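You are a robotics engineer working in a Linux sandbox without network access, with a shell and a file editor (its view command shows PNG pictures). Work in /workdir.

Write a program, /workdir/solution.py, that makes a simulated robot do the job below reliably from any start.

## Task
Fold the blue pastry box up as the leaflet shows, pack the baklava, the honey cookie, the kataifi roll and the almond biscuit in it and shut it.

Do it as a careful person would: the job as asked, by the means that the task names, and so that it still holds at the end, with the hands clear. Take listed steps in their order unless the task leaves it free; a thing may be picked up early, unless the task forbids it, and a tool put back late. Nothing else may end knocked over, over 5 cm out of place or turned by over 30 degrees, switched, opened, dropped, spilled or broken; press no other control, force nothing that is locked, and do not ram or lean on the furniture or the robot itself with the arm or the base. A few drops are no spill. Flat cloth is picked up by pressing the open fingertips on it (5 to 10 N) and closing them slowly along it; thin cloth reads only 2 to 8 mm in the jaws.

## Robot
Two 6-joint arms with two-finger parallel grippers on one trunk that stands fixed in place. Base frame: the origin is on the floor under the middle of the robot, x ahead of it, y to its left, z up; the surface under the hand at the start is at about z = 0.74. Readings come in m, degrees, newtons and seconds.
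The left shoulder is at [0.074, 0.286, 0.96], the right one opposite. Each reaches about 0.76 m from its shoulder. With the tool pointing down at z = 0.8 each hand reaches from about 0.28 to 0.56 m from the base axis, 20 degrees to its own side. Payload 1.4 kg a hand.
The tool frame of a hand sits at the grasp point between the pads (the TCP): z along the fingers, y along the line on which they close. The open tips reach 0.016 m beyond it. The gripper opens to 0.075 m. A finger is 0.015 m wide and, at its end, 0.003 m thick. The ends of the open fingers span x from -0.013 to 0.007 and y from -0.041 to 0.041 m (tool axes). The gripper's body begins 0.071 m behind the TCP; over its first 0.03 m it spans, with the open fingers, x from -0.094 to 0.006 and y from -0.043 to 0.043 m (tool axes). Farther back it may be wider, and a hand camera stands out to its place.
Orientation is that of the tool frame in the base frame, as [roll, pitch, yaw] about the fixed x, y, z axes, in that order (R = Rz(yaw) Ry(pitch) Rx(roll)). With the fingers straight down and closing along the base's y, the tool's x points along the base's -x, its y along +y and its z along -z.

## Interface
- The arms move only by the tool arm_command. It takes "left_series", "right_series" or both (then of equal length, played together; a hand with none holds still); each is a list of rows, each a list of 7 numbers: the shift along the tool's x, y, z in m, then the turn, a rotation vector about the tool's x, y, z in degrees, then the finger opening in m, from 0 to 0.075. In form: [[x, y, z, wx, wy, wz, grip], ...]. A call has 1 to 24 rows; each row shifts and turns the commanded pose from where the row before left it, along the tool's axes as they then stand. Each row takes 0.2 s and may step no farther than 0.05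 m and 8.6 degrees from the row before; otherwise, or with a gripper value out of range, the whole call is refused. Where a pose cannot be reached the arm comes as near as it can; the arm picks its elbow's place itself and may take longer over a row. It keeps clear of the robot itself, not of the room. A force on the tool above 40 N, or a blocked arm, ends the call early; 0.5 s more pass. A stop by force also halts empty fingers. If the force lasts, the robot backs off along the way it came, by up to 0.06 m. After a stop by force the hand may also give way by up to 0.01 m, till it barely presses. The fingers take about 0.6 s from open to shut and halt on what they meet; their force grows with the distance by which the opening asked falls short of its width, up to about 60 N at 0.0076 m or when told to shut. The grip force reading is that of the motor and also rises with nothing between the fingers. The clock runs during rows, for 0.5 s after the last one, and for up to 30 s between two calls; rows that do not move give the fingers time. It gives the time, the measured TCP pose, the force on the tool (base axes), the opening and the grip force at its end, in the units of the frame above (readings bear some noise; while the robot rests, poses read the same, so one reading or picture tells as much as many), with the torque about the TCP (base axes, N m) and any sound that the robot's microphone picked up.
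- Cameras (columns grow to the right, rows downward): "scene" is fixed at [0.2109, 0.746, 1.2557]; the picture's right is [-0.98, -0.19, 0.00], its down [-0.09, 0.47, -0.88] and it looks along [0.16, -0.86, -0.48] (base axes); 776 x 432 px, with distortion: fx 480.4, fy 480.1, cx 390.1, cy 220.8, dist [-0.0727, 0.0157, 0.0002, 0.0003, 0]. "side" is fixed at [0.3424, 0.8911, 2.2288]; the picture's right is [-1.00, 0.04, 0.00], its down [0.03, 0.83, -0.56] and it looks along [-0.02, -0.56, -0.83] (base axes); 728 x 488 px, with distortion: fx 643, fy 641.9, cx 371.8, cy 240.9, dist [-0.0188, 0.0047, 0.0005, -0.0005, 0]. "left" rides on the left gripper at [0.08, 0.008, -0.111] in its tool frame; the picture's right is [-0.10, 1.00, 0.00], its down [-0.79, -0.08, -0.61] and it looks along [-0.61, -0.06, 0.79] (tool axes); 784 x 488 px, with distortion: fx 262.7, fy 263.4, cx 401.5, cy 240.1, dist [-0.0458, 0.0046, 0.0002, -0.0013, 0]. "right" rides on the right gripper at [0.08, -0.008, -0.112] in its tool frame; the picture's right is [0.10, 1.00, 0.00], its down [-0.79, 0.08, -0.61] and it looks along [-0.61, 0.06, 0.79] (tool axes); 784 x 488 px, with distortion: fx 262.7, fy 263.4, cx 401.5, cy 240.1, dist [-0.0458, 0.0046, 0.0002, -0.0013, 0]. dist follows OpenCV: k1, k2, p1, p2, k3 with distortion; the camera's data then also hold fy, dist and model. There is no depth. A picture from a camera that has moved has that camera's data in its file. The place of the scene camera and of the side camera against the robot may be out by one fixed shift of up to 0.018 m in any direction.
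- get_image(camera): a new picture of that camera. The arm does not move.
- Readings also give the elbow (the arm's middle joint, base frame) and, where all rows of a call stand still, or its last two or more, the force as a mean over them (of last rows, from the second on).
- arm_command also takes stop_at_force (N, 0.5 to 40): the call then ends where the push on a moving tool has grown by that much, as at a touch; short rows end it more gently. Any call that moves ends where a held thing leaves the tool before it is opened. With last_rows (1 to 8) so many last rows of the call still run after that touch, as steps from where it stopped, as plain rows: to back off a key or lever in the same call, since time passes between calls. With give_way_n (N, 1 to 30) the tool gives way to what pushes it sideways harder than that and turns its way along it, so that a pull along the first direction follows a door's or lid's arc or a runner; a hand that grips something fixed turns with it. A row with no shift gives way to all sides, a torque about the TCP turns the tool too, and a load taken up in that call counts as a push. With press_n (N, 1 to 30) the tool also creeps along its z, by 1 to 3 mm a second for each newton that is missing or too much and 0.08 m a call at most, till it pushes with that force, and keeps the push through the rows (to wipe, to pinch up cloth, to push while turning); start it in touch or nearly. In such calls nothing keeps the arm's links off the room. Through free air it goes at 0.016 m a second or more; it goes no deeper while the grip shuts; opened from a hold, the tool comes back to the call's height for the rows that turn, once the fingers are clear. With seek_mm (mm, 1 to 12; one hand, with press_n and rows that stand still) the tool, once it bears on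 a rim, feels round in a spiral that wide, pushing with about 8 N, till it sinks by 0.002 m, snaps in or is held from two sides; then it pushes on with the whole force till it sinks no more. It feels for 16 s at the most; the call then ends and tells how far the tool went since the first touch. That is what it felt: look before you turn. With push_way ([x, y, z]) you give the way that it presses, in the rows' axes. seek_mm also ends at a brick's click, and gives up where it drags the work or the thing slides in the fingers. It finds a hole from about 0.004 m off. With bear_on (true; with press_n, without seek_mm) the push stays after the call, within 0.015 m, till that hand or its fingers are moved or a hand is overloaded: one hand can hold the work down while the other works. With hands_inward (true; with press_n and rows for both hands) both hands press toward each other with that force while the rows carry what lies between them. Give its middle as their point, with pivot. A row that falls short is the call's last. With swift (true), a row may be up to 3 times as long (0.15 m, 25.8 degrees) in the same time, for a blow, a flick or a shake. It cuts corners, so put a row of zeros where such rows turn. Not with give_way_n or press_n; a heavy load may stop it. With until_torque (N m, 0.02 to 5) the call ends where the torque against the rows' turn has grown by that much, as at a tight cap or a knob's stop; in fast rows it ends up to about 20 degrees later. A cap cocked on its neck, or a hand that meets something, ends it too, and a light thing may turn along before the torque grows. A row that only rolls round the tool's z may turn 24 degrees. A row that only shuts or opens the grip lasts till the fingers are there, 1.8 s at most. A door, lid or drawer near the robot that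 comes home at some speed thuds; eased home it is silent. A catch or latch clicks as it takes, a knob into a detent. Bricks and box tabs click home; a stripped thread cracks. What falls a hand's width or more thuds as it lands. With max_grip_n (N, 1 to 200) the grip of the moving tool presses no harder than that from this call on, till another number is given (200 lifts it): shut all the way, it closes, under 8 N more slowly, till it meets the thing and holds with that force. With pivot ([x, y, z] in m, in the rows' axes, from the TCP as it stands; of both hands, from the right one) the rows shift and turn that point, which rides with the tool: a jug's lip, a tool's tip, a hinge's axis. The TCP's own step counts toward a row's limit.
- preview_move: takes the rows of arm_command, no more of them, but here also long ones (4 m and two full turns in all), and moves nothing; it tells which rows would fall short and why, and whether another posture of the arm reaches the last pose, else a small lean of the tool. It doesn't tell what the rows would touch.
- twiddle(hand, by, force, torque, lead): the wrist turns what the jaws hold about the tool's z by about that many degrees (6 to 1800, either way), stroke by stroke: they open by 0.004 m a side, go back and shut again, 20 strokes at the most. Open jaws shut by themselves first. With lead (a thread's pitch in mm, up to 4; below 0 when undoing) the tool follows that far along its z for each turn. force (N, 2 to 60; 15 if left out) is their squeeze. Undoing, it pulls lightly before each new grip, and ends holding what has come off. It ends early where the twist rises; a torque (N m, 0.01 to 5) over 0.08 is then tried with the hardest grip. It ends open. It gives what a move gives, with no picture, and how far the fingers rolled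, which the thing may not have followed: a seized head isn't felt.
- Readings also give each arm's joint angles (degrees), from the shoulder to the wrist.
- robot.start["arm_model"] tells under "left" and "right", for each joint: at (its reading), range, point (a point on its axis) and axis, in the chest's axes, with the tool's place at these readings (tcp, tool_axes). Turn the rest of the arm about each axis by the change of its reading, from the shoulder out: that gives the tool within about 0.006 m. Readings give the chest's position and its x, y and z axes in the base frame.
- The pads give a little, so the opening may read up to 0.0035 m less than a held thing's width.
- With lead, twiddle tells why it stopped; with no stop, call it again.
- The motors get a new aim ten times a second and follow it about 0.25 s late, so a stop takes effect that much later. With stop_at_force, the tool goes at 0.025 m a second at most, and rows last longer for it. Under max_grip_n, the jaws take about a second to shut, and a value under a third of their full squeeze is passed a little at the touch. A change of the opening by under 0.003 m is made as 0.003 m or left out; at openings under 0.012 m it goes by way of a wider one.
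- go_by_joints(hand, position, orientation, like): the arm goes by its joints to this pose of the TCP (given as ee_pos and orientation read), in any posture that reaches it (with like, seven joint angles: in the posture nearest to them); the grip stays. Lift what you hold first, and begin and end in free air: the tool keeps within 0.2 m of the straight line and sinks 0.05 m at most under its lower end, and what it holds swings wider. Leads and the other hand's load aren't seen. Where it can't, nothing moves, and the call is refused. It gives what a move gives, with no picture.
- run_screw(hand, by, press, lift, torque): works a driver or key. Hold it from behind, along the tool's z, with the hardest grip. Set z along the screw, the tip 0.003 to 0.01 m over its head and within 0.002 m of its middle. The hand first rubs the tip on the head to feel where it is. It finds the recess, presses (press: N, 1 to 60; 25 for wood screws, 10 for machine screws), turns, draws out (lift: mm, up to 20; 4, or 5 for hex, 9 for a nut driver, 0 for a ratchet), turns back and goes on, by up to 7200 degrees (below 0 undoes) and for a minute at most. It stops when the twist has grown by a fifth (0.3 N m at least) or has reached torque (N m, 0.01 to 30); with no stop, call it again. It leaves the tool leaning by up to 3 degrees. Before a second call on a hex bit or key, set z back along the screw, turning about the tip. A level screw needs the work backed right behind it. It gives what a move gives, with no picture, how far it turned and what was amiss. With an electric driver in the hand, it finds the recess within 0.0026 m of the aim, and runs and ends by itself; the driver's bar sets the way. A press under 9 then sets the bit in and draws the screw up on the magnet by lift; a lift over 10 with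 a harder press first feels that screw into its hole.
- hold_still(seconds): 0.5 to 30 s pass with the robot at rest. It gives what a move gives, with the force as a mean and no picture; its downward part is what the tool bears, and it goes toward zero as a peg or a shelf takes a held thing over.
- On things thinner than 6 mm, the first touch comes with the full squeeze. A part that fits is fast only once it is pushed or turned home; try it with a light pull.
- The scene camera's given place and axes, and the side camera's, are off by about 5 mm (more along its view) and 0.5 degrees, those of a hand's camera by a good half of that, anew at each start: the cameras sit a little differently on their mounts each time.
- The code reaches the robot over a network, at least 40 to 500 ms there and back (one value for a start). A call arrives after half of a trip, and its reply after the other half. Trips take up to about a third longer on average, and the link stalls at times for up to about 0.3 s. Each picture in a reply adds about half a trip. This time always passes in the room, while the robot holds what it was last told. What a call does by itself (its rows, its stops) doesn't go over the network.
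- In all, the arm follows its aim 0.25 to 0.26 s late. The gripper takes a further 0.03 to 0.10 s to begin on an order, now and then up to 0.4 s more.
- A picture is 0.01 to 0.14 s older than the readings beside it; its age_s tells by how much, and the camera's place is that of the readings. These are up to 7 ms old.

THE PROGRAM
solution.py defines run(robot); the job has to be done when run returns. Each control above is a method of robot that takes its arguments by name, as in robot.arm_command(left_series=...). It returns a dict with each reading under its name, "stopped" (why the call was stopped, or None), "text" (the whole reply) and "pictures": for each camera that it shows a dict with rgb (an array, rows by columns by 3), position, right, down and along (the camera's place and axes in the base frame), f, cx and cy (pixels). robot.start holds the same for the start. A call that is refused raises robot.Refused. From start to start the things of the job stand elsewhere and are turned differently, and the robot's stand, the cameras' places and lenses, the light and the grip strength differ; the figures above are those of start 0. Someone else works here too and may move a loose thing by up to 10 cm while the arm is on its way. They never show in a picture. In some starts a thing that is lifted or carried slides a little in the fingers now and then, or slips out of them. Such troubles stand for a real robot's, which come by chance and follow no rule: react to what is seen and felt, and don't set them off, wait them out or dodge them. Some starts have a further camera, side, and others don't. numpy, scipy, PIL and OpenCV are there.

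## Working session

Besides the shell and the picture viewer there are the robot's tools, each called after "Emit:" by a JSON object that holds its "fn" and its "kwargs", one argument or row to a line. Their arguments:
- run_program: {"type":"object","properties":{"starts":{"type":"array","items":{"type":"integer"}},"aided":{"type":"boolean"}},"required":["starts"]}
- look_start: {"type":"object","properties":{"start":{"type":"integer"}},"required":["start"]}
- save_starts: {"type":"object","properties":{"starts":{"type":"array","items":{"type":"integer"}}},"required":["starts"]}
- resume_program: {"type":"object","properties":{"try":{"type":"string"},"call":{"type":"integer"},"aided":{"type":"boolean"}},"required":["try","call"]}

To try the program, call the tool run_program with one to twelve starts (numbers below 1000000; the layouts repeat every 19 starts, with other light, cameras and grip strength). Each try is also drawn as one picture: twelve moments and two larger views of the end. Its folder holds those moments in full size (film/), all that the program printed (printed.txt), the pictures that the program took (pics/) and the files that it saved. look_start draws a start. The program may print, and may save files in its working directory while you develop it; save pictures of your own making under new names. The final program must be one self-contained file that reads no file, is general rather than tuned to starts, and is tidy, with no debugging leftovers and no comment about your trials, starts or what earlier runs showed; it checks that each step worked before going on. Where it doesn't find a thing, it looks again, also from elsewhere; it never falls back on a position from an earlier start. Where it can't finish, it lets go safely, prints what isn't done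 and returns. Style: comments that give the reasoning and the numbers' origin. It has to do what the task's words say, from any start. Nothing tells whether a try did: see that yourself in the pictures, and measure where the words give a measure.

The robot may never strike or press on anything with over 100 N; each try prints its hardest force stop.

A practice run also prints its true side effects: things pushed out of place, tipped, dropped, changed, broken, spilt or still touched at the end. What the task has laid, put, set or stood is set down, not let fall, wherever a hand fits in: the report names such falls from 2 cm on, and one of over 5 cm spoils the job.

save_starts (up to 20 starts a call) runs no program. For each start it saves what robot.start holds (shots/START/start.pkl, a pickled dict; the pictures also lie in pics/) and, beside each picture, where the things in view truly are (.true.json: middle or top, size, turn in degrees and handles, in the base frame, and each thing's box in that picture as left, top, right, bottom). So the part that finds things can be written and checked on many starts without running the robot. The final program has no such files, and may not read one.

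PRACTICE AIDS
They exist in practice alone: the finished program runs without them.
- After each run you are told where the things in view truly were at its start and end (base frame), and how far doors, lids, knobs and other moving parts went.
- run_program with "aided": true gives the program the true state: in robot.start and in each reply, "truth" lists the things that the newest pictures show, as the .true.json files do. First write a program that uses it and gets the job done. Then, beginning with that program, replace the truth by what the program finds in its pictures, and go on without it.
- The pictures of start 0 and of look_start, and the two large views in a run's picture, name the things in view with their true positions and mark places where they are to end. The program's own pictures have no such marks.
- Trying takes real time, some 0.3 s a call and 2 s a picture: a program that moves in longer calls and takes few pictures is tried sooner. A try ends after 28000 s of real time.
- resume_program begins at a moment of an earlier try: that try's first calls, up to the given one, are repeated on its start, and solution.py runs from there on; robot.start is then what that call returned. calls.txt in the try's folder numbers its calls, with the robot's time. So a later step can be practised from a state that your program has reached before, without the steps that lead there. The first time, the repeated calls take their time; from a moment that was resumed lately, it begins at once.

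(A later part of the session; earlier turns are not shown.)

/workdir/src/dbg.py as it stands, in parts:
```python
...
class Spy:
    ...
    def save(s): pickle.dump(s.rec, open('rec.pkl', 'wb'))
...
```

View /workdir/runs/106_start104/film.png

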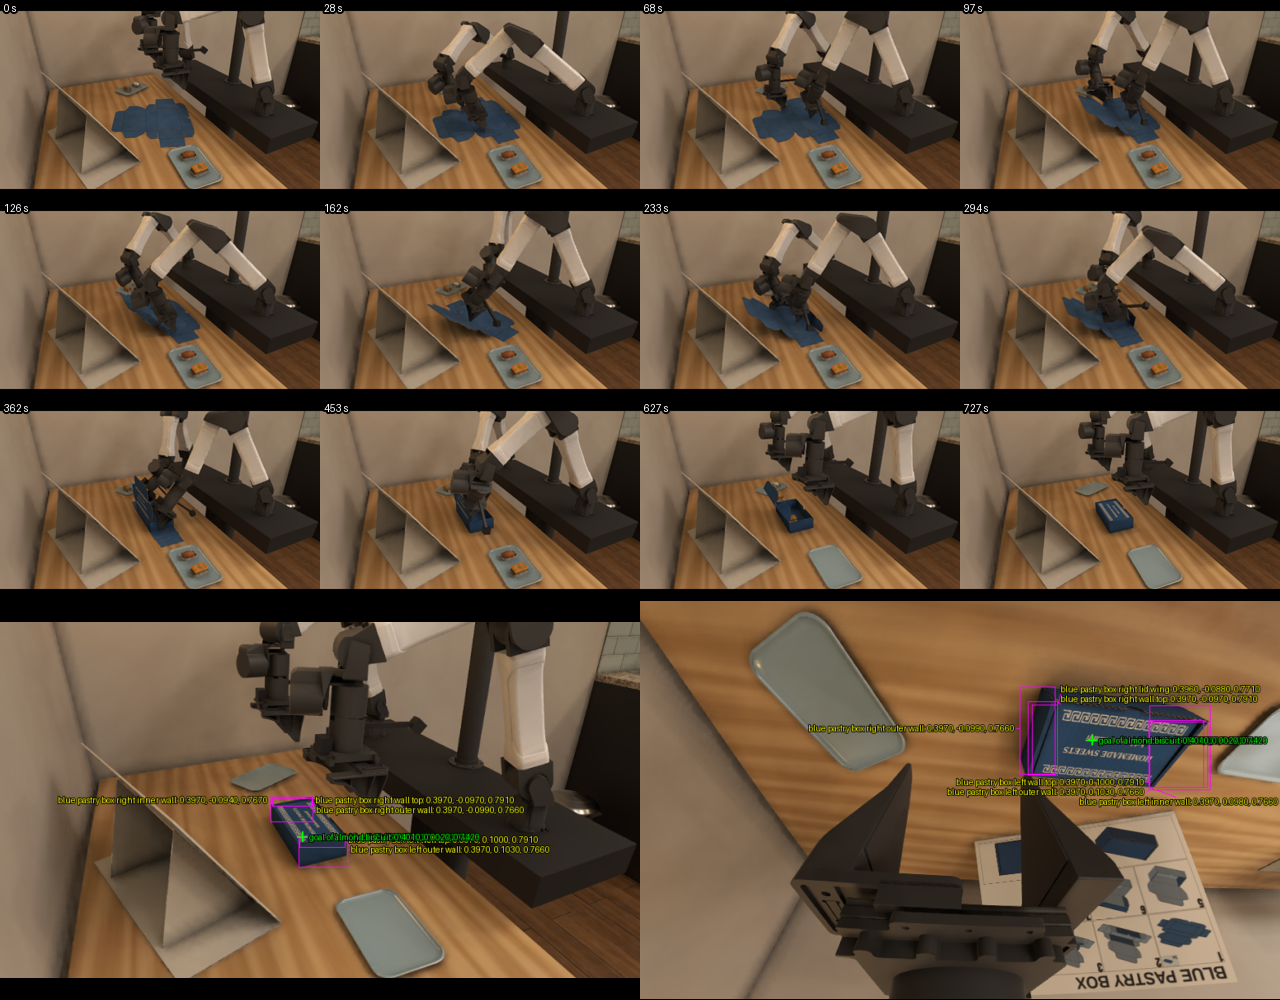

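```bash
cd /workdir && cmp solution.py bak2/solution_v1.py && echo same && ls runs/106_start104/ runs/106_start104/film && python3 - <<'E'
from PIL import Image
import glob
ims=[]
for s in [101,102,105,106,107,109,110,113,115]:
    im=Image.open(f'runs/106_start{s}/film.png'); print(s,im.size)
    ims.append(im)
E
grep -n -i "stop" runs/106_start104/calls.txt | head -20
```

```text
same
runs/106_start104/:
calls.txt
film
film.png
pics
printed.txt
solution.py

runs/106_start104/film:
00_0s.png
01_28s.png
02_68s.png
03_97s.png
04_126s.png
05_162s.png
06_233s.png
07_294s.png
08_362s.png
09_453s.png
10_627s.png
11_727s.png
101 (1280, 1000)
102 (1280, 1000)
105 (1280, 1000)
106 (1280, 1000)
107 (1280, 1000)
109 (1280, 1000)
110 (1280, 1000)
113 (1280, 1000)
115 (1280, 1000)
```

```bash
cd /workdir && python3 - <<'E'
from PIL import Image, ImageDraw
import glob
ims=[]
for s in [101,102,105,106,107,109,110,113,115]:
    f=sorted(glob.glob(f'runs/106_start{s}/film/11_*.png'))[0]
    im=Image.open(f).convert('RGB'); print(s,im.size)
    im=im.resize((660,int(660*im.size[1]/im.size[0])))
    ImageDraw.Draw(im).text((5,5),str(s),fill=(255,255,0))
    ims.append(im)
h=max(i.size[1] for i in ims)
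M=Image.new('RGB',(1980,3*h))
for k,i in enumerate(ims): M.paste(i,((k%3)*660,(k//3)*h))
M.save('/tmp/m106.png')
E
cat runs/106_start104/printed.txt; head -5 runs/106_start104/calls.txt; wc -l runs/106_start104/calls.txt
```

```text
101 (640, 400)
102 (640, 400)
105 (640, 400)
106 (640, 400)
107 (640, 400)
109 (640, 400)
110 (640, 400)
113 (640, 400)
115 (640, 400)
Done: raise the back wall
Done: raise the front wall
Done: fold in the right ears
Done: fold in the left ears
Done: lock the right end
Done: lock the left end
Done: fold the left wing
Done: fold the right wing
Done: fold the tuck flap
Done: pack the baklava
Done: pack the honey cookie
Broken off: a move was stopped.
Not yet done: pack the kataifi roll
Done: pack the kataifi roll
Done: pack the almond biscuit
Done: shut the lid
The box is folded, packed and shut.
1 1.0 s arm_command
2 2.0 s arm_command
3 3.1 s arm_command
4 4.1 s arm_command
5 4.2 s get_image
465 runs/106_start104/calls.txt
```

View /tmp/m106.png

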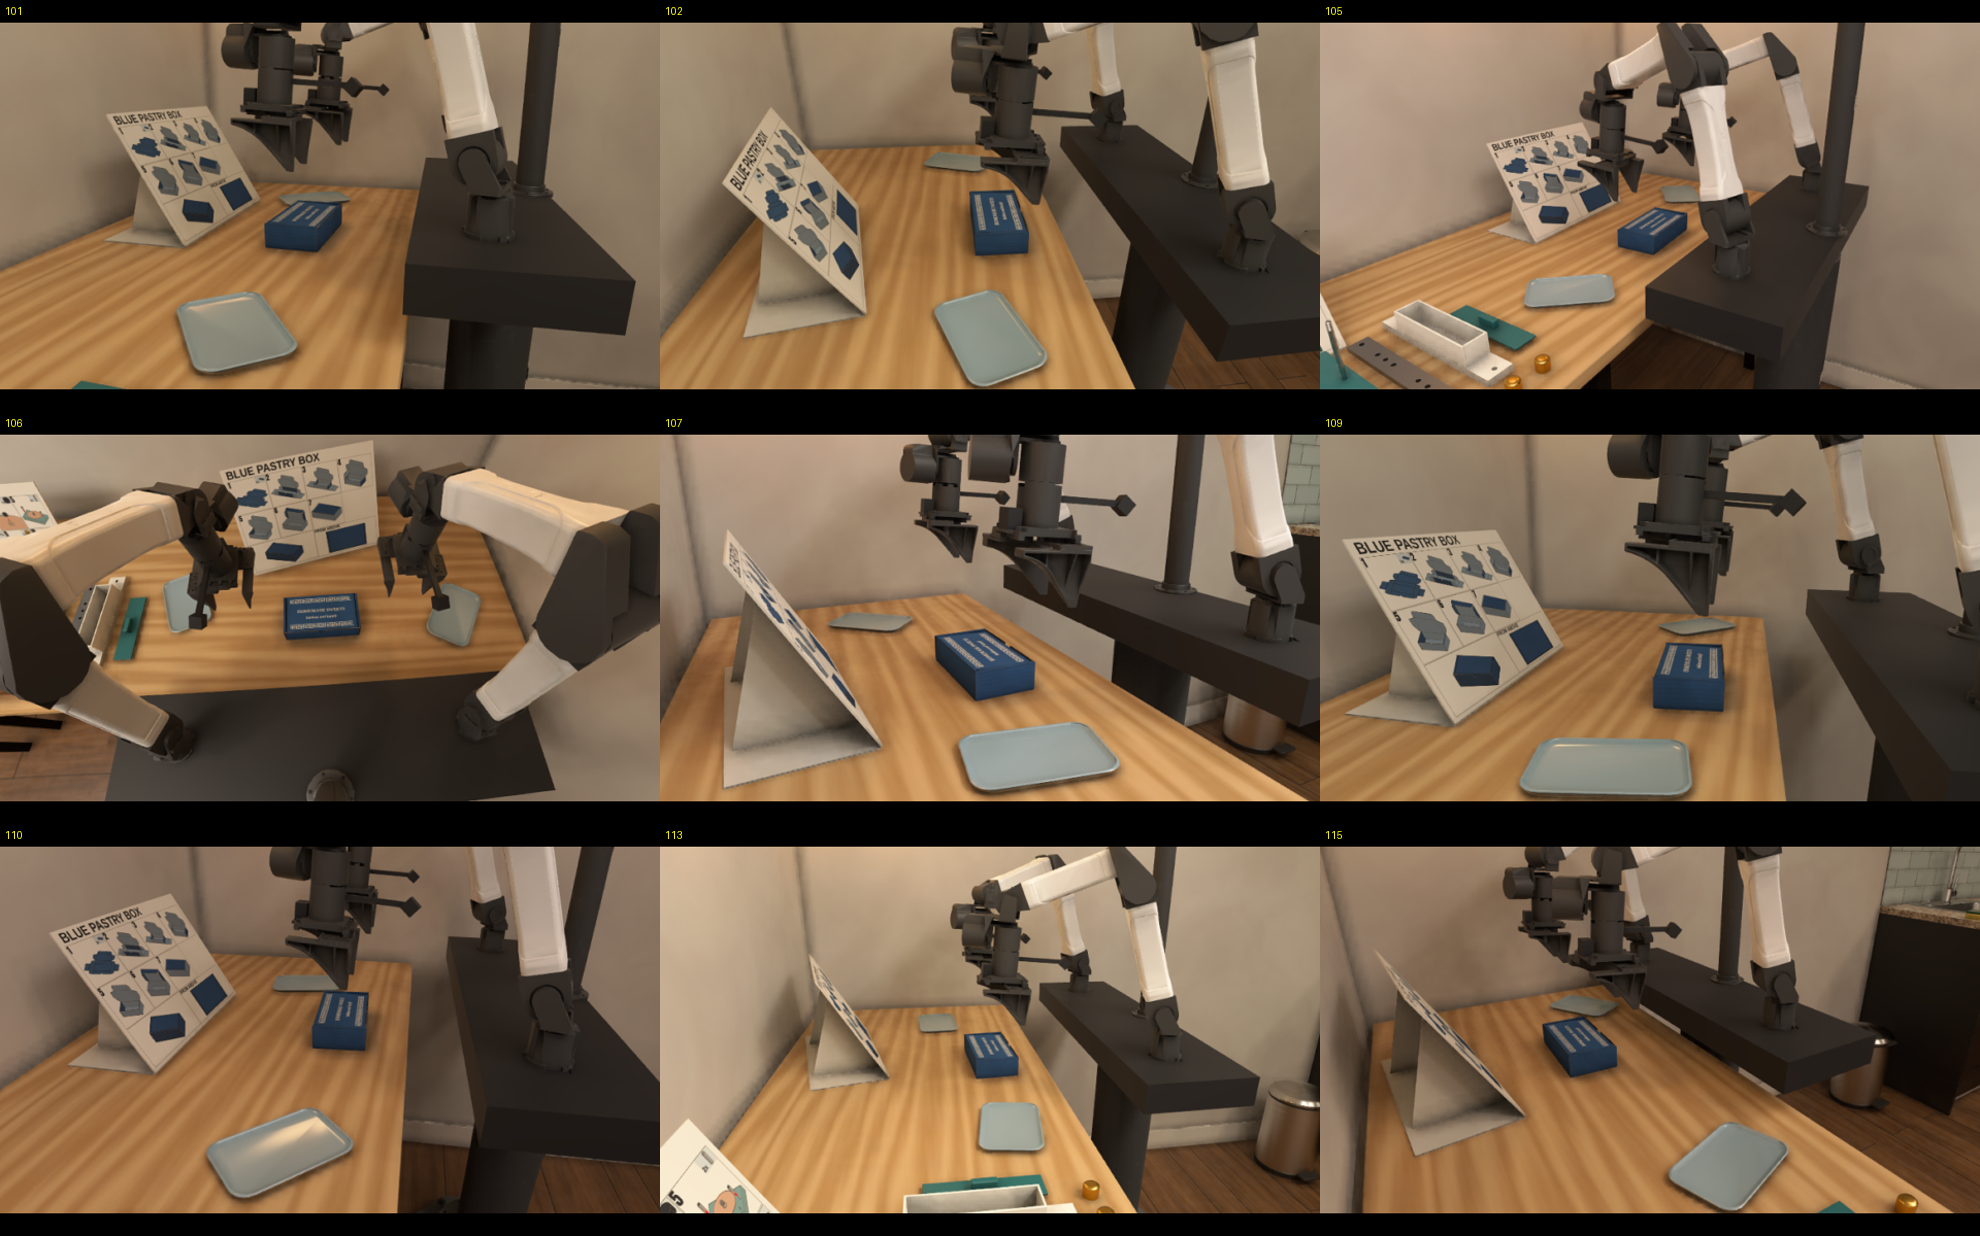

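Emit:
{"fn": "run_program", "kwargs": {
  "starts": [114,116,117,118,119,122,127,130,131,142],
  "aided": false
}}

```text
start 114: the program ran to its end; ended at 773 s after 508 calls; force stops 0; side effects: none; picture: runs/107_start114/film.png
truly, at the start (base frame, m): blue pastry box middle [0.27, -0.106, 0.741], turned -91.0 degrees; baklava middle [0.339, 0.242, 0.759], turned -33.0 degrees; blue pastry box inside top [0.274, -0.107, 0.742], turned -91.0 degrees; honey cookie middle [0.385, 0.302, 0.759], turned -40.0 degrees; kataifi roll middle [0.322, -0.395, 0.76], turned 66.0 degrees; almond biscuit middle [0.25, -0.37, 0.76], turned 73.0 degrees; blue pastry box right back ear middle [0.345, -0.229, 0.741], turned to -0.0 degrees (shut 90.0, open 0.0); oblong sweet dish middle [0.286, -0.382, 0.746], turned 71.0 degrees; blue pastry box right inner wall middle [0.267, -0.287, 0.741], turned to -0.0 degrees (shut 90.0, open 0.0); blue pastry box right wall top middle [0.268, -0.26, 0.741], turned to -0.0 degrees (shut 90.0, open 0.0); blue pastry box right lid wing middle [0.426, -0.22, 0.741], turned to -0.0 degrees (shut 90.0, open 0.0); blue pastry box right outer wall middle [0.268, -0.232, 0.741], turned to -0.0 degrees (shut 90.0, open 0.0); blue pastry box left inner wall middle [0.274, 0.074, 0.741], turned to -0.0 degrees (shut 90.0, open 0.0); blue pastry box left wall top middle [0.273, 0.047, 0.741], turned to -0.0 degrees (shut 90.0, open 0.0); blue pastry box left outer wall middle [0.273, 0.019, 0.741], turned to -0.0 degrees (shut 90.0, open 0.0); blue pastry box left front ear middle [0.196, 0.017, 0.741], turned to 0.0 degrees (shut 90.0, open 0.0)
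truly, at the end (base frame, m): blue pastry box middle [0.398, -0.049, 0.741], turned -90.0 degrees; baklava middle [0.418, -0.027, 0.756], turned 4.0 degrees; blue pastry box inside top [0.402, -0.049, 0.742], turned -90.0 degrees; honey cookie middle [0.383, 0.016, 0.756], turned 0.0 degrees; kataifi roll middle [0.415, -0.074, 0.756], turned 0.0 degrees; almond biscuit middle [0.386, -0.116, 0.756], turned 0.0 degrees; blue pastry box left wall top middle [0.399, 0.05, 0.791], turned to 89.0 degrees (shut 90.0, open 0.0); blue pastry box right wall top middle [0.398, -0.147, 0.791], turned to 91.0 degrees (shut 90.0, open 0.0); blue pastry box left front ear middle [0.368, 0.05, 0.765], turned to 89.5 degrees (shut 90.0, open 0.0); blue pastry box left outer wall middle [0.399, 0.053, 0.766], turned to 89.5 degrees (shut 90.0, open 0.0); blue pastry box left lid wing middle [0.397, 0.043, 0.77], turned to 91.9 degrees (shut 90.0, open 0.0); blue pastry box left inner wall middle [0.399, 0.047, 0.767], turned to 90.4 degrees (shut 90.0, open 0.0); blue pastry box right front ear middle [0.367, -0.147, 0.765], turned to 89.5 degrees (shut 90.0, open 0.0); blue pastry box right outer wall middle [0.398, -0.15, 0.766], turned to 89.5 degrees (shut 90.0, open 0.0); blue pastry box right lid wing middle [0.396, -0.139, 0.771], turned to 95.5 degrees (shut 90.0, open 0.0); blue pastry box right inner wall middle [0.398, -0.144, 0.766], turned to 88.1 degrees (shut 90.0, open 0.0)
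truly, parts that move: blue pastry box right back ear turns from 90 (shut) to 0 (open) degrees: -0 at the start, -0 to 172 on the way, 89.5 at the end; blue pastry box right inner wall turns from 90 (shut) to 0 (open) degrees: -0 at the start, -0 to 107.7 on the way, 88.1 at the end; blue pastry box right wall top turns from 90 (shut) to 0 (open) degrees: -0 at the start, -0.2 to 101.3 on the way, 91 at the end; blue pastry box right lid wing turns from 90 (shut) to 0 (open) degrees: -0 at the start, -1.5 to 169.1 on the way, 95.5 at the end; blue pastry box right outer wall turns from 90 (shut) to 0 (open) degrees: -0 at the start, -0 to 90.6 on the way, 89.5 at the end; blue pastry box left inner wall turns from 90 (shut) to 0 (open) degrees: -0 at the start, -0.6 to 105.8 on the way, 90.4 at the end; blue pastry box left wall top turns from 90 (shut) to 0 (open) degrees: -0 at the start, -0.8 to 102.1 on the way, 89 at the end; blue pastry box left outer wall turns from 90 (shut) to 0 (open) degrees: -0 at the start, -2.4 to 90.5 on the way, 89.5 at the end
Done: raise the back wall
Done: raise the front wall
Done: fold in the right ears
Done: fold in the left ears
Done: lock the right end
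Not yet done: lock the left end
Done: lock the left end
Done: fold the left wing
Done: fold the right wing
Done: fold the tuck flap
Done: pack the baklava
Done: pack the honey cookie
Done: pack the kataifi roll
Done: pack the almond biscuit
Done: shut the lid
The box is folded, packed and shut.

start 116: the program ran to its end; ended at 748 s after 479 calls; force stops 0; side effects: none; picture: runs/107_start116/film.png
truly, at the start (base frame, m): blue pastry box middle [0.499, 0.07, 0.741], turned 61.0 degrees; baklava middle [0.477, 0.363, 0.759], turned 100.0 degrees; blue pastry box inside top [0.496, 0.072, 0.742], turned 61.0 degrees; honey cookie middle [0.401, 0.354, 0.759], turned 93.0 degrees; kataifi roll middle [0.618, -0.4, 0.759], turned 131.0 degrees; almond biscuit middle [0.566, -0.455, 0.759], turned 138.0 degrees; blue pastry box lid middle [0.363, 0.145, 0.741], turned to -0.0 degrees (shut 90.0, open 0.0); blue pastry box tuck flap middle [0.298, 0.181, 0.741], turned to -0.0 degrees (shut 90.0, open 0.0); blue pastry box right lid wing middle [0.415, 0.243, 0.741], turned to 0.0 degrees (shut 90.0, open 0.0); blue pastry box back wall middle [0.43, 0.108, 0.741], turned to -0.0 degrees (shut 90.0, open 0.0); blue pastry box left lid wing middle [0.307, 0.049, 0.741], turned to 0.0 degrees (shut 90.0, open 0.0); blue pastry box right back ear middle [0.491, 0.213, 0.741], turned to 0.0 degrees (shut 90.0, open 0.0); blue pastry box left back ear middle [0.373, 0.0, 0.741], turned to 0.0 degrees (shut 90.0, open 0.0); oblong sweet dish middle [0.439, 0.359, 0.745], turned 96.0 degrees; blue pastry box right outer wall middle [0.56, 0.18, 0.741], turned to 0.0 degrees (shut 90.0, open 0.0); blue pastry box right wall top middle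 [0.573, 0.204, 0.741], turned to 0.0 degrees (shut 90.0, open 0.0)
truly, at the end (base frame, m): blue pastry box middle [0.404, 0.0, 0.741], turned -86.0 degrees; baklava middle [0.419, 0.022, 0.756], turned 5.0 degrees; blue pastry box inside top [0.408, 0.001, 0.742], turned -86.0 degrees; honey cookie middle [0.384, 0.063, 0.756], turned 4.0 degrees; kataifi roll middle [0.425, -0.02, 0.756], turned 179.0 degrees; blue pastry box left wall top middle [0.397, 0.099, 0.791], turned to 89.3 degrees (shut 90.0, open 0.0); blue pastry box right wall top middle [0.41, -0.098, 0.791], turned to 89.1 degrees (shut 90.0, open 0.0); blue pastry box left outer wall middle [0.397, 0.101, 0.766], turned to 89.5 degrees (shut 90.0, open 0.0); blue pastry box left front ear middle [0.366, 0.096, 0.765], turned to 89.5 degrees (shut 90.0, open 0.0); blue pastry box right front ear middle [0.38, -0.1, 0.765], turned to 89.6 degrees (shut 90.0, open 0.0); blue pastry box left lid wing middle [0.396, 0.09, 0.771], turned to 97.8 degrees (shut 90.0, open 0.0); blue pastry box left inner wall middle [0.397, 0.096, 0.767], turned to 91.0 degrees (shut 90.0, open 0.0); blue pastry box right outer wall middle [0.411, -0.101, 0.766], turned to 89.5 degrees (shut 90.0, open 0.0); blue pastry box right lid wing middle [0.408, -0.089, 0.771], turned to 98.4 degrees (shut 90.0, open 0.0); blue pastry box right inner wall middle [0.41, -0.095, 0.767], turned to 90.0 degrees (shut 90.0, open 0.0); blue pastry box left back ear middle [0.427, 0.101, 0.764], turned to 89.8 degrees (shut 90.0, open 0.0)
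truly, parts that move: blue pastry box lid turns from 90 (shut) to 0 (open) degrees: -0 at the start, -57.4 to 90.7 on the way, 90.7 at the end; blue pastry box tuck flap turns from 90 (shut) to 0 (open) degrees: -0 at the start, -1.4 to 122.5 on the way, 88.8 at the end; blue pastry box right lid wing turns from 90 (shut) to 0 (open) degrees: 0 at the start, -1.3 to 172 on the way, 98.4 at the end; blue pastry box back wall turns from 90 (shut) to 0 (open) degrees: -0 at the start, -0.2 to 91.5 on the way, 91.5 at the end; blue pastry box left lid wing turns from 90 (shut) to 0 (open) degrees: 0 at the start, 0 to 171.9 on the way, 97.8 at the end; blue pastry box right back ear turns from 90 (shut) to 0 (open) degrees: 0 at the start, 0 to 172 on the way, 89.5 at the end; blue pastry box left back ear turns from 90 (shut) to 0 (open) degrees: 0 at the start, -1 to 172 on the way, 89.8 at the end; blue pastry box right outer wall turns from 90 (shut) to 0 (open) degrees: 0 at the start, 0 to 90.5 on the way, 89.5 at the end
Not yet done: raise the back wall
Done: raise the back wall
Done: raise the front wall
Done: fold in the right ears
Done: fold in the left ears
Done: lock the right end
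Done: lock the left end
Done: fold the left wing
Done: fold the right wing
Done: fold the tuck flap
Done: pack the baklava
Done: pack the honey cookie
Done: pack the kataifi roll
Done: pack the almond biscuit
Done: shut the lid
The box is folded, packed and shut.

start 117: the program ran to its end; ended at 686 s after 414 calls; force stops 0; side effects: none; picture: runs/107_start117/film.png
truly, at the start (base frame, m): blue pastry box middle [0.409, 0.01, 0.741], turned -125.0 degrees; baklava middle [0.655, 0.378, 0.759], turned 178.0 degrees; blue pastry box inside top [0.413, 0.007, 0.742], turned -125.0 degrees; honey cookie middle [0.647, 0.303, 0.759], turned 171.0 degrees; kataifi roll middle [0.51, -0.361, 0.759], turned 81.0 degrees; almond biscuit middle [0.434, -0.355, 0.759], turned 88.0 degrees; blue pastry box right wall top middle [0.32, -0.115, 0.741], turned to 0.0 degrees (shut 90.0, open 0.0); blue pastry box right outer wall middle [0.336, -0.093, 0.741], turned to 0.0 degrees (shut 90.0, open 0.0); blue pastry box right inner wall middle [0.305, -0.137, 0.741], turned to 0.0 degrees (shut 90.0, open 0.0); blue pastry box right front ear middle [0.276, -0.045, 0.741], turned to -0.0 degrees (shut 90.0, open 0.0); blue pastry box right back ear middle [0.401, -0.134, 0.741], turned to 0.0 degrees (shut 90.0, open 0.0); brass thumb nut middle [0.32, 0.535, 0.752], turned -90.0 degrees; blue pastry box front wall middle [0.346, 0.055, 0.741], turned to 0.0 degrees (shut 90.0, open 0.0); blue pastry box back wall middle [0.473, -0.036, 0.741], turned to -0.0 degrees (shut 90.0, open 0.0); brass thumb nut middle [0.32, 0.6, 0.752], turned -90.0 degrees; blue pastry box right lid wing middle [0.474, -0.172, 0.741], turned to 0.0 degrees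 (shut 90.0, open 0.0)
truly, at the end (base frame, m): blue pastry box middle [0.405, -0.004, 0.741], turned -88.0 degrees; baklava middle [0.419, 0.016, 0.756], turned -175.0 degrees; blue pastry box inside top [0.409, -0.003, 0.742], turned -88.0 degrees; honey cookie middle [0.392, 0.06, 0.756], turned -176.0 degrees; kataifi roll middle [0.419, -0.024, 0.756], turned 2.0 degrees; almond biscuit middle [0.391, -0.067, 0.756], turned 1.0 degrees; blue pastry box left wall top middle [0.403, 0.095, 0.791], turned to 89.8 degrees (shut 90.0, open 0.0); blue pastry box right wall top middle [0.408, -0.102, 0.791], turned to 89.8 degrees (shut 90.0, open 0.0); blue pastry box right front ear middle [0.377, -0.103, 0.765], turned to 89.5 degrees (shut 90.0, open 0.0); blue pastry box left front ear middle [0.372, 0.094, 0.765], turned to 90.0 degrees (shut 90.0, open 0.0); blue pastry box left outer wall middle [0.402, 0.097, 0.766], turned to 89.5 degrees (shut 90.0, open 0.0); blue pastry box right outer wall middle [0.408, -0.105, 0.766], turned to 89.5 degrees (shut 90.0, open 0.0); blue pastry box left lid wing middle [0.401, 0.086, 0.771], turned to 98.6 degrees (shut 90.0, open 0.0); blue pastry box left inner wall middle [0.403, 0.092, 0.767], turned to 89.7 degrees (shut 90.0, open 0.0); blue pastry box right lid wing middle [0.406, -0.093, 0.771], turned to 98.1 degrees (shut 90.0, open 0.0); blue pastry box right inner wall middle [0.408, -0.099, 0.767], turned to 89.4 degrees (shut 90.0, open 0.0)
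truly, parts that move: blue pastry box right wall top turns from 90 (shut) to 0 (open) degrees: 0 at the start, -0.3 to 102.8 on the way, 89.8 at the end; blue pastry box right outer wall turns from 90 (shut) to 0 (open) degrees: 0 at the start, -0.1 to 90.6 on the way, 89.5 at the end; blue pastry box right inner wall turns from 90 (shut) to 0 (open) degrees: 0 at the start, 0 to 108.8 on the way, 89.4 at the end; blue pastry box right front ear turns from 90 (shut) to 0 (open) degrees: -0 at the start, -39.7 to 172 on the way, 89.5 at the end; blue pastry box right back ear turns from 90 (shut) to 0 (open) degrees: 0 at the start, 0 to 172 on the way, 89.5 at the end; blue pastry box front wall turns from 90 (shut) to 0 (open) degrees: 0 at the start, 0 to 152.8 on the way, 89 at the end; blue pastry box back wall turns from 90 (shut) to 0 (open) degrees: -0 at the start, -0 to 91.5 on the way, 91.5 at the end; blue pastry box right lid wing turns from 90 (shut) to 0 (open) degrees: 0 at the start, -1.4 to 171.9 on the way, 98.1 at the end
Done: raise the back wall
Done: raise the front wall
Done: fold in the right ears
Done: fold in the left ears
Done: lock the right end
Done: lock the left end
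Done: fold the left wing
Done: fold the right wing
Done: fold the tuck flap
Done: pack the baklava
Done: pack the honey cookie
Done: pack the kataifi roll
Done: pack the almond biscuit
Done: shut the lid
The box is folded, packed and shut.

start 118: the program ran to its end; ended at 936 s after 521 calls; force stops 0; side effects: none; picture: runs/107_start118/film.png
truly, at the start (base frame, m): blue pastry box middle [0.271, 0.035, 0.741], turned -62.0 degrees; baklava middle [0.423, 0.322, 0.759], turned 22.0 degrees; blue pastry box inside top [0.274, 0.037, 0.742], turned -62.0 degrees; honey cookie middle [0.4, 0.394, 0.759], turned 15.0 degrees; kataifi roll middle [0.283, -0.375, 0.759], turned -153.0 degrees; almond biscuit middle [0.323, -0.439, 0.759], turned -146.0 degrees; blue pastry box back wall middle [0.34, 0.072, 0.741], turned to -0.0 degrees (shut 90.0, open 0.0); blue pastry box left back ear middle [0.282, 0.179, 0.741], turned to 0.0 degrees (shut 90.0, open 0.0); blue pastry box right wall top middle [0.343, -0.1, 0.741], turned to 0.0 degrees (shut 90.0, open 0.0); blue pastry box right outer wall middle [0.33, -0.076, 0.741], turned to 0.0 degrees (shut 90.0, open 0.0); blue pastry box right front ear middle [0.26, -0.108, 0.741], turned to -0.0 degrees (shut 90.0, open 0.0); blue pastry box left lid wing middle [0.358, 0.207, 0.741], turned to 0.0 degrees (shut 90.0, open 0.0); blue pastry box right inner wall middle [0.355, -0.124, 0.741], turned to 0.0 degrees (shut 90.0, open 0.0); blue pastry box lid middle [0.408, 0.108, 0.741], turned to -0.0 degrees (shut 90.0, open 0.0); blue pastry box left outer wall middle [0.212, 0.146, 0.741], turned to 0.0 degrees (shut 90.0, open 0.0); blue pastry box left wall top middle [0.199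, 0.17, 0.741], turned to 0.0 degrees (shut 90.0, open 0.0)
truly, at the end (base frame, m): blue pastry box middle [0.387, -0.011, 0.741], turned -93.0 degrees; baklava middle [0.407, 0.011, 0.756], turned 0.0 degrees; blue pastry box inside top [0.391, -0.011, 0.742], turned -93.0 degrees; honey cookie middle [0.379, 0.055, 0.756], turned -2.0 degrees; kataifi roll middle [0.406, -0.031, 0.756], turned 178.0 degrees; almond biscuit middle [0.368, -0.072, 0.756], turned 177.0 degrees; blue pastry box left wall top middle [0.392, 0.088, 0.791], turned to 88.7 degrees (shut 90.0, open 0.0); blue pastry box right wall top middle [0.383, -0.109, 0.791], turned to 89.3 degrees (shut 90.0, open 0.0); blue pastry box left front ear middle [0.361, 0.089, 0.765], turned to 89.5 degrees (shut 90.0, open 0.0); blue pastry box left outer wall middle [0.392, 0.09, 0.766], turned to 89.5 degrees (shut 90.0, open 0.0); blue pastry box left lid wing middle [0.39, 0.079, 0.771], turned to 98.6 degrees (shut 90.0, open 0.0); blue pastry box left inner wall middle [0.392, 0.086, 0.767], turned to 91.2 degrees (shut 90.0, open 0.0); blue pastry box right outer wall middle [0.383, -0.111, 0.766], turned to 89.5 degrees (shut 90.0, open 0.0); blue pastry box right lid wing middle [0.382, -0.1, 0.771], turned to 98.3 degrees (shut 90.0, open 0.0); blue pastry box right inner wall middle [0.383, -0.106, 0.767], turned to 89.9 degrees (shut 90.0, open 0.0); blue pastry box left back ear middle [0.422, 0.087, 0.764], turned to 89.5 degrees (shut 90.0, open 0.0)
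truly, parts that move: blue pastry box back wall turns from 90 (shut) to 0 (open) degrees: -0 at the start, -0 to 91.5 on the way, 91.5 at the end; blue pastry box left back ear turns from 90 (shut) to 0 (open) degrees: 0 at the start, -0.1 to 172 on the way, 89.5 at the end; blue pastry box right wall top turns from 90 (shut) to 0 (open) degrees: 0 at the start, -0.5 to 101.8 on the way, 89.3 at the end; blue pastry box right outer wall turns from 90 (shut) to 0 (open) degrees: 0 at the start, 0 to 90.6 on the way, 89.5 at the end; blue pastry box right front ear turns from 90 (shut) to 0 (open) degrees: -0 at the start, -27.7 to 172 on the way, 89.5 at the end; blue pastry box left lid wing turns from 90 (shut) to 0 (open) degrees: 0 at the start, 0 to 172 on the way, 98.6 at the end; blue pastry box right inner wall turns from 90 (shut) to 0 (open) degrees: 0 at the start, 0 to 98.9 on the way, 89.9 at the end; blue pastry box lid turns from 90 (shut) to 0 (open) degrees: -0 at the start, -56.6 to 90.7 on the way, 90.7 at the end
Done: raise the back wall
Done: raise the front wall
Done: fold in the right ears
Done: fold in the left ears
Done: lock the right end
Done: lock the left end
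Done: fold the left wing
Done: fold the right wing
Done: fold the tuck flap
Done: pack the baklava
Done: pack the honey cookie
Done: pack the kataifi roll
Done: pack the almond biscuit
Done: shut the lid
The box is folded, packed and shut.

start 119: the program ran to its end; ended at 765 s after 452 calls; force stops 0; side effects: none; picture: runs/107_start119/film.png
truly, at the start (base frame, m): blue pastry box middle [0.398, -0.066, 0.741], turned -73.0 degrees; baklava middle [0.565, 0.388, 0.759], turned -102.0 degrees; blue pastry box inside top [0.402, -0.064, 0.742], turned -73.0 degrees; honey cookie middle [0.638, 0.367, 0.759], turned -109.0 degrees; kataifi roll middle [0.514, -0.342, 0.759], turned 120.0 degrees; almond biscuit middle [0.452, -0.386, 0.759], turned 127.0 degrees; blue pastry box right front ear middle [0.359, -0.204, 0.741], turned to -0.0 degrees (shut 90.0, open 0.0); blue pastry box right outer wall middle [0.434, -0.186, 0.741], turned to 0.0 degrees (shut 90.0, open 0.0); blue pastry box front wall middle [0.323, -0.088, 0.741], turned to 0.0 degrees (shut 90.0, open 0.0); blue pastry box right wall top middle [0.442, -0.212, 0.741], turned to 0.0 degrees (shut 90.0, open 0.0); blue pastry box right inner wall middle [0.449, -0.238, 0.741], turned to 0.0 degrees (shut 90.0, open 0.0); blue pastry box right back ear middle [0.506, -0.16, 0.741], turned to 0.0 degrees (shut 90.0, open 0.0); brass thumb nut middle [0.32, 0.585, 0.752], turned -90.0 degrees; blue pastry box back wall middle [0.473, -0.043, 0.741], turned to -0.0 degrees (shut 90.0, open 0.0); blue pastry box left front ear middle [0.289, 0.029, 0.741], turned to -0.0 degrees (shut 90.0, open 0.0); brass thumb nut middle [0.32, 0.65, 0.752], turned -90.0 degrees
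truly, at the end (base frame, m): blue pastry box middle [0.416, 0.0, 0.741], turned -91.0 degrees; baklava middle [0.432, 0.021, 0.756], turned 178.0 degrees; blue pastry box inside top [0.42, 0.0, 0.742], turned -91.0 degrees; honey cookie middle [0.404, 0.065, 0.756], turned 179.0 degrees; kataifi roll middle [0.434, -0.022, 0.756], turned 179.0 degrees; almond biscuit middle [0.402, -0.063, 0.756], turned -180.0 degrees; blue pastry box right wall top middle [0.413, -0.099, 0.791], turned to 89.5 degrees (shut 90.0, open 0.0); blue pastry box left wall top middle [0.419, 0.099, 0.791], turned to 93.8 degrees (shut 90.0, open 0.0); blue pastry box right front ear middle [0.383, -0.098, 0.765], turned to 89.5 degrees (shut 90.0, open 0.0); blue pastry box right outer wall middle [0.413, -0.101, 0.766], turned to 89.5 degrees (shut 90.0, open 0.0); blue pastry box left front ear middle [0.388, 0.099, 0.765], turned to 89.5 degrees (shut 90.0, open 0.0); blue pastry box right lid wing middle [0.412, -0.09, 0.771], turned to 98.3 degrees (shut 90.0, open 0.0); blue pastry box right inner wall middle [0.414, -0.096, 0.767], turned to 89.7 degrees (shut 90.0, open 0.0); blue pastry box left outer wall middle [0.419, 0.101, 0.766], turned to 89.5 degrees (shut 90.0, open 0.0); blue pastry box left lid wing middle [0.417, 0.09, 0.771], turned to 98.6 degrees (shut 90.0, open 0.0); blue pastry box left inner wall middle [0.418, 0.096, 0.766], turned to 85.6 degrees (shut 90.0, open 0.0)
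truly, parts that move: blue pastry box right front ear turns from 90 (shut) to 0 (open) degrees: -0 at the start, -27.7 to 172 on the way, 89.5 at the end; blue pastry box right outer wall turns from 90 (shut) to 0 (open) degrees: 0 at the start, -0.1 to 90.6 on the way, 89.5 at the end; blue pastry box front wall turns from 90 (shut) to 0 (open) degrees: 0 at the start, 0 to 149.9 on the way, 89.1 at the end; blue pastry box right wall top turns from 90 (shut) to 0 (open) degrees: 0 at the start, -0.3 to 102.3 on the way, 89.5 at the end; blue pastry box right inner wall turns from 90 (shut) to 0 (open) degrees: 0 at the start, 0 to 108.4 on the way, 89.7 at the end; blue pastry box right back ear turns from 90 (shut) to 0 (open) degrees: 0 at the start, 0 to 172 on the way, 89.5 at the end; blue pastry box back wall turns from 90 (shut) to 0 (open) degrees: -0 at the start, -0 to 91.5 on the way, 91.4 at the end; blue pastry box left front ear turns from 90 (shut) to 0 (open) degrees: -0 at the start, -27.7 to 172 on the way, 89.5 at the end
Done: raise the back wall
Done: raise the front wall
Done: fold in the right ears
Done: fold in the left ears
Done: lock the right end
Done: lock the left end
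Done: fold the left wing
Done: fold the right wing
Done: fold the tuck flap
Done: pack the baklava
Done: pack the honey cookie
Done: pack the kataifi roll
Broken off: a move was stopped.
Not yet done: pack the almond biscuit
Done: pack the almond biscuit
Done: shut the lid
The box is folded, packed and shut.

start 122: the program ran to its end; ended at 675 s after 436 calls; force stops 0; side effects: none; picture: runs/107_start122/film.png
truly, at the start (base frame, m): blue pastry box middle [0.28, 0.101, 0.741], turned -80.0 degrees; baklava middle [0.497, 0.416, 0.759], turned 136.0 degrees; blue pastry box inside top [0.284, 0.102, 0.742], turned -80.0 degrees; honey cookie middle [0.44, 0.365, 0.759], turned 129.0 degrees; kataifi roll middle [0.445, -0.247, 0.759], turned 176.0 degrees; almond biscuit middle [0.446, -0.323, 0.759], turned -177.0 degrees; brass thumb nut middle [0.22, 0.635, 0.752], turned -90.0 degrees; hopper lid middle [0.39, 0.605, 0.754], turned 0.0 degrees; brass thumb nut middle [0.22, 0.7, 0.752], turned -90.0 degrees; blue pastry box right front ear middle [0.226, -0.032, 0.741], turned to -0.0 degrees (shut 90.0, open 0.0); blue pastry box right wall top middle [0.308, -0.05, 0.741], turned to 0.0 degrees (shut 90.0, open 0.0); blue pastry box right outer wall middle [0.303, -0.023, 0.741], turned to 0.0 degrees (shut 90.0, open 0.0); blue pastry box right inner wall middle [0.313, -0.076, 0.741], turned to 0.0 degrees (shut 90.0, open 0.0); white batter hopper middle [0.415, 0.69, 0.768], turned 0.0 degrees; blue pastry box right back ear middle [0.378, -0.004, 0.741], turned to 0.0 degrees (shut 90.0, open 0.0); blue pastry box front wall middle [0.203, 0.087, 0.741], turned to 0.0 degrees (shut 90.0, open 0.0)
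truly, at the end (base frame, m): blue pastry box middle [0.391, 0.032, 0.741], turned -92.0 degrees; baklava middle [0.407, 0.052, 0.756], turned 178.0 degrees; blue pastry box inside top [0.395, 0.032, 0.742], turned -92.0 degrees; honey cookie middle [0.377, 0.095, 0.756], turned 179.0 degrees; kataifi roll middle [0.41, 0.009, 0.756], turned 180.0 degrees; almond biscuit middle [0.372, -0.03, 0.756], turned 177.0 degrees; blue pastry box left wall top middle [0.394, 0.13, 0.791], turned to 89.9 degrees (shut 90.0, open 0.0); blue pastry box right wall top middle [0.388, -0.067, 0.791], turned to 88.8 degrees (shut 90.0, open 0.0); blue pastry box left front ear middle [0.363, 0.131, 0.765], turned to 89.7 degrees (shut 90.0, open 0.0); blue pastry box left outer wall middle [0.394, 0.133, 0.766], turned to 89.5 degrees (shut 90.0, open 0.0); blue pastry box right front ear middle [0.357, -0.066, 0.765], turned to 89.5 degrees (shut 90.0, open 0.0); blue pastry box right outer wall middle [0.387, -0.069, 0.766], turned to 89.5 degrees (shut 90.0, open 0.0); blue pastry box left lid wing middle [0.392, 0.121, 0.771], turned to 98.4 degrees (shut 90.0, open 0.0); blue pastry box left inner wall middle [0.394, 0.128, 0.766], turned to 90.5 degrees (shut 90.0, open 0.0); blue pastry box right lid wing middle [0.386, -0.058, 0.771], turned to 97.9 degrees (shut 90.0, open 0.0); blue pastry box right inner wall middle [0.388, -0.064, 0.767], turned to 90.4 degrees (shut 90.0, open 0.0)
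truly, parts that move: blue pastry box right front ear turns from 90 (shut) to 0 (open) degrees: -0 at the start, -20.8 to 172 on the way, 89.5 at the end; blue pastry box right wall top turns from 90 (shut) to 0 (open) degrees: 0 at the start, -0.2 to 100.9 on the way, 88.8 at the end; blue pastry box right outer wall turns from 90 (shut) to 0 (open) degrees: 0 at the start, -0.6 to 90.5 on the way, 89.5 at the end; blue pastry box right inner wall turns from 90 (shut) to 0 (open) degrees: 0 at the start, 0 to 108.6 on the way, 90.4 at the end; blue pastry box right back ear turns from 90 (shut) to 0 (open) degrees: 0 at the start, 0 to 172 on the way, 89.5 at the end; blue pastry box front wall turns from 90 (shut) to 0 (open) degrees: 0 at the start, 0 to 146.6 on the way, 89 at the end; blue pastry box back wall turns from 90 (shut) to 0 (open) degrees: -0 at the start, -0 to 91.5 on the way, 91.5 at the end; blue pastry box left back ear turns from 90 (shut) to 0 (open) degrees: 0 at the start, 0 to 172 on the way, 89.9 at the end
Done: raise the back wall
Done: raise the front wall
Done: fold in the right ears
Done: fold in the left ears
Done: lock the right end
Done: lock the left end
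Done: fold the left wing
Done: fold the right wing
Done: fold the tuck flap
Done: pack the baklava
Done: pack the honey cookie
Done: pack the kataifi roll
Done: pack the almond biscuit
Done: shut the lid
The box is folded, packed and shut.

start 127: the program ran to its end; ended at 862 s after 474 calls; force stops 0; side effects: none; picture: runs/107_start127/film.png
truly, at the start (base frame, m): blue pastry box middle [0.529, -0.063, 0.741], turned 99.0 degrees; baklava middle [0.492, 0.413, 0.759], turned -150.0 degrees; blue pastry box inside top [0.525, -0.063, 0.742], turned 99.0 degrees; honey cookie middle [0.525, 0.345, 0.759], turned -157.0 degrees; kataifi roll middle [0.299, -0.358, 0.759], turned -106.0 degrees; almond biscuit middle [0.374, -0.373, 0.759], turned -99.0 degrees; blue pastry box tuck flap middle [0.301, -0.098, 0.741], turned to -0.0 degrees (shut 90.0, open 0.0); blue pastry box lid middle [0.375, -0.086, 0.741], turned to -0.0 degrees (shut 90.0, open 0.0); blue pastry box left lid wing middle [0.39, -0.196, 0.741], turned to 0.0 degrees (shut 90.0, open 0.0); blue pastry box back wall middle [0.451, -0.075, 0.741], turned to -0.0 degrees (shut 90.0, open 0.0); blue pastry box right lid wing middle [0.356, 0.023, 0.741], turned to 0.0 degrees (shut 90.0, open 0.0); blue pastry box left back ear middle [0.472, -0.194, 0.741], turned to 0.0 degrees (shut 90.0, open 0.0); blue pastry box right back ear middle [0.434, 0.046, 0.741], turned to 0.0 degrees (shut 90.0, open 0.0); blue pastry box right inner wall middle [0.501, 0.115, 0.741], turned to 0.0 degrees (shut 90.0, open 0.0); blue pastry box right wall top middle [0.505, 0.089, 0.741], turned to 0.0 degrees (shut 90.0, open 0.0); oblong sweet dish middle [0.336, -0.366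, 0.745], turned -101.0 degrees
truly, at the end (base frame, m): blue pastry box middle [0.398, -0.003, 0.741], turned -87.0 degrees; baklava middle [0.414, 0.019, 0.756], turned -178.0 degrees; blue pastry box inside top [0.402, -0.003, 0.742], turned -87.0 degrees; honey cookie middle [0.382, 0.062, 0.756], turned -177.0 degrees; kataifi roll middle [0.415, -0.023, 0.756], turned -180.0 degrees; almond biscuit middle [0.385, -0.068, 0.756], turned -177.0 degrees; blue pastry box left wall top middle [0.393, 0.096, 0.791], turned to 89.6 degrees (shut 90.0, open 0.0); blue pastry box right wall top middle [0.402, -0.102, 0.791], turned to 90.0 degrees (shut 90.0, open 0.0); blue pastry box left outer wall middle [0.393, 0.098, 0.766], turned to 89.5 degrees (shut 90.0, open 0.0); blue pastry box left front ear middle [0.362, 0.094, 0.765], turned to 89.5 degrees (shut 90.0, open 0.0); blue pastry box left lid wing middle [0.392, 0.086, 0.771], turned to 98.9 degrees (shut 90.0, open 0.0); blue pastry box left inner wall middle [0.393, 0.093, 0.767], turned to 90.2 degrees (shut 90.0, open 0.0); blue pastry box right outer wall middle [0.402, -0.104, 0.766], turned to 89.5 degrees (shut 90.0, open 0.0); blue pastry box right lid wing middle [0.4, -0.093, 0.771], turned to 96.7 degrees (shut 90.0, open 0.0); blue pastry box right inner wall middle [0.402, -0.099, 0.766], turned to 89.2 degrees (shut 90.0, open 0.0); blue pastry box lid middle [0.397, -0.003, 0.789], turned to 90.8 degrees (shut 90.0, open 0.0)
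truly, parts that move: blue pastry box tuck flap turns from 90 (shut) to 0 (open) degrees: -0 at the start, -1.4 to 117.1 on the way, 88.7 at the end; blue pastry box lid turns from 90 (shut) to 0 (open) degrees: -0 at the start, -56.3 to 90.8 on the way, 90.8 at the end; blue pastry box left lid wing turns from 90 (shut) to 0 (open) degrees: 0 at the start, 0 to 172 on the way, 98.9 at the end; blue pastry box back wall turns from 90 (shut) to 0 (open) degrees: -0 at the start, -0.2 to 91.5 on the way, 91.4 at the end; blue pastry box right lid wing turns from 90 (shut) to 0 (open) degrees: 0 at the start, -1.5 to 169 on the way, 96.7 at the end; blue pastry box left back ear turns from 90 (shut) to 0 (open) degrees: 0 at the start, -1.1 to 172 on the way, 89.5 at the end; blue pastry box right back ear turns from 90 (shut) to 0 (open) degrees: 0 at the start, 0 to 172 on the way, 89.5 at the end; blue pastry box right inner wall turns from 90 (shut) to 0 (open) degrees: 0 at the start, 0 to 108.3 on the way, 89.2 at the end
Done: raise the back wall
Done: raise the front wall
Done: fold in the right ears
Done: fold in the left ears
Done: lock the right end
Done: lock the left end
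Done: fold the left wing
Done: fold the right wing
Done: fold the tuck flap
Done: pack the baklava
Done: pack the honey cookie
Done: pack the kataifi roll
Done: pack the almond biscuit
Done: shut the lid
The box is folded, packed and shut.

start 130: the program ran to its end; ended at 839 s after 423 calls; force stops 0; side effects: none; picture: runs/107_start130/film.png
truly, at the start (base frame, m): blue pastry box middle [0.383, 0.016, 0.741], turned -63.0 degrees; baklava middle [0.624, 0.358, 0.759], turned -174.0 degrees; blue pastry box inside top [0.387, 0.018, 0.742], turned -63.0 degrees; honey cookie middle [0.626, 0.283, 0.759], turned 179.0 degrees; kataifi roll middle [0.491, -0.395, 0.759], turned -9.0 degrees; almond biscuit middle [0.496, -0.319, 0.759], turned -2.0 degrees; brass thumb nut middle [0.32, 0.585, 0.752], turned -90.0 degrees; blue pastry box right front ear middle [0.369, -0.127, 0.741], turned to -0.0 degrees (shut 90.0, open 0.0); blue pastry box front wall middle [0.314, -0.019, 0.741], turned to 0.0 degrees (shut 90.0, open 0.0); brass thumb nut middle [0.32, 0.65, 0.752], turned -90.0 degrees; blue pastry box right outer wall middle [0.44, -0.096, 0.741], turned to 0.0 degrees (shut 90.0, open 0.0); blue pastry box right wall top middle [0.452, -0.121, 0.741], turned to 0.0 degrees (shut 90.0, open 0.0); blue pastry box right inner wall middle [0.464, -0.145, 0.741], turned to 0.0 degrees (shut 90.0, open 0.0); hopper lid middle [0.49, 0.555, 0.754], turned 0.0 degrees; blue pastry box right back ear middle [0.507, -0.058, 0.741], turned to 0.0 degrees (shut 90.0, open 0.0); white batter hopper middle [0.515, 0.64, 0.768], turned 0.0 degrees
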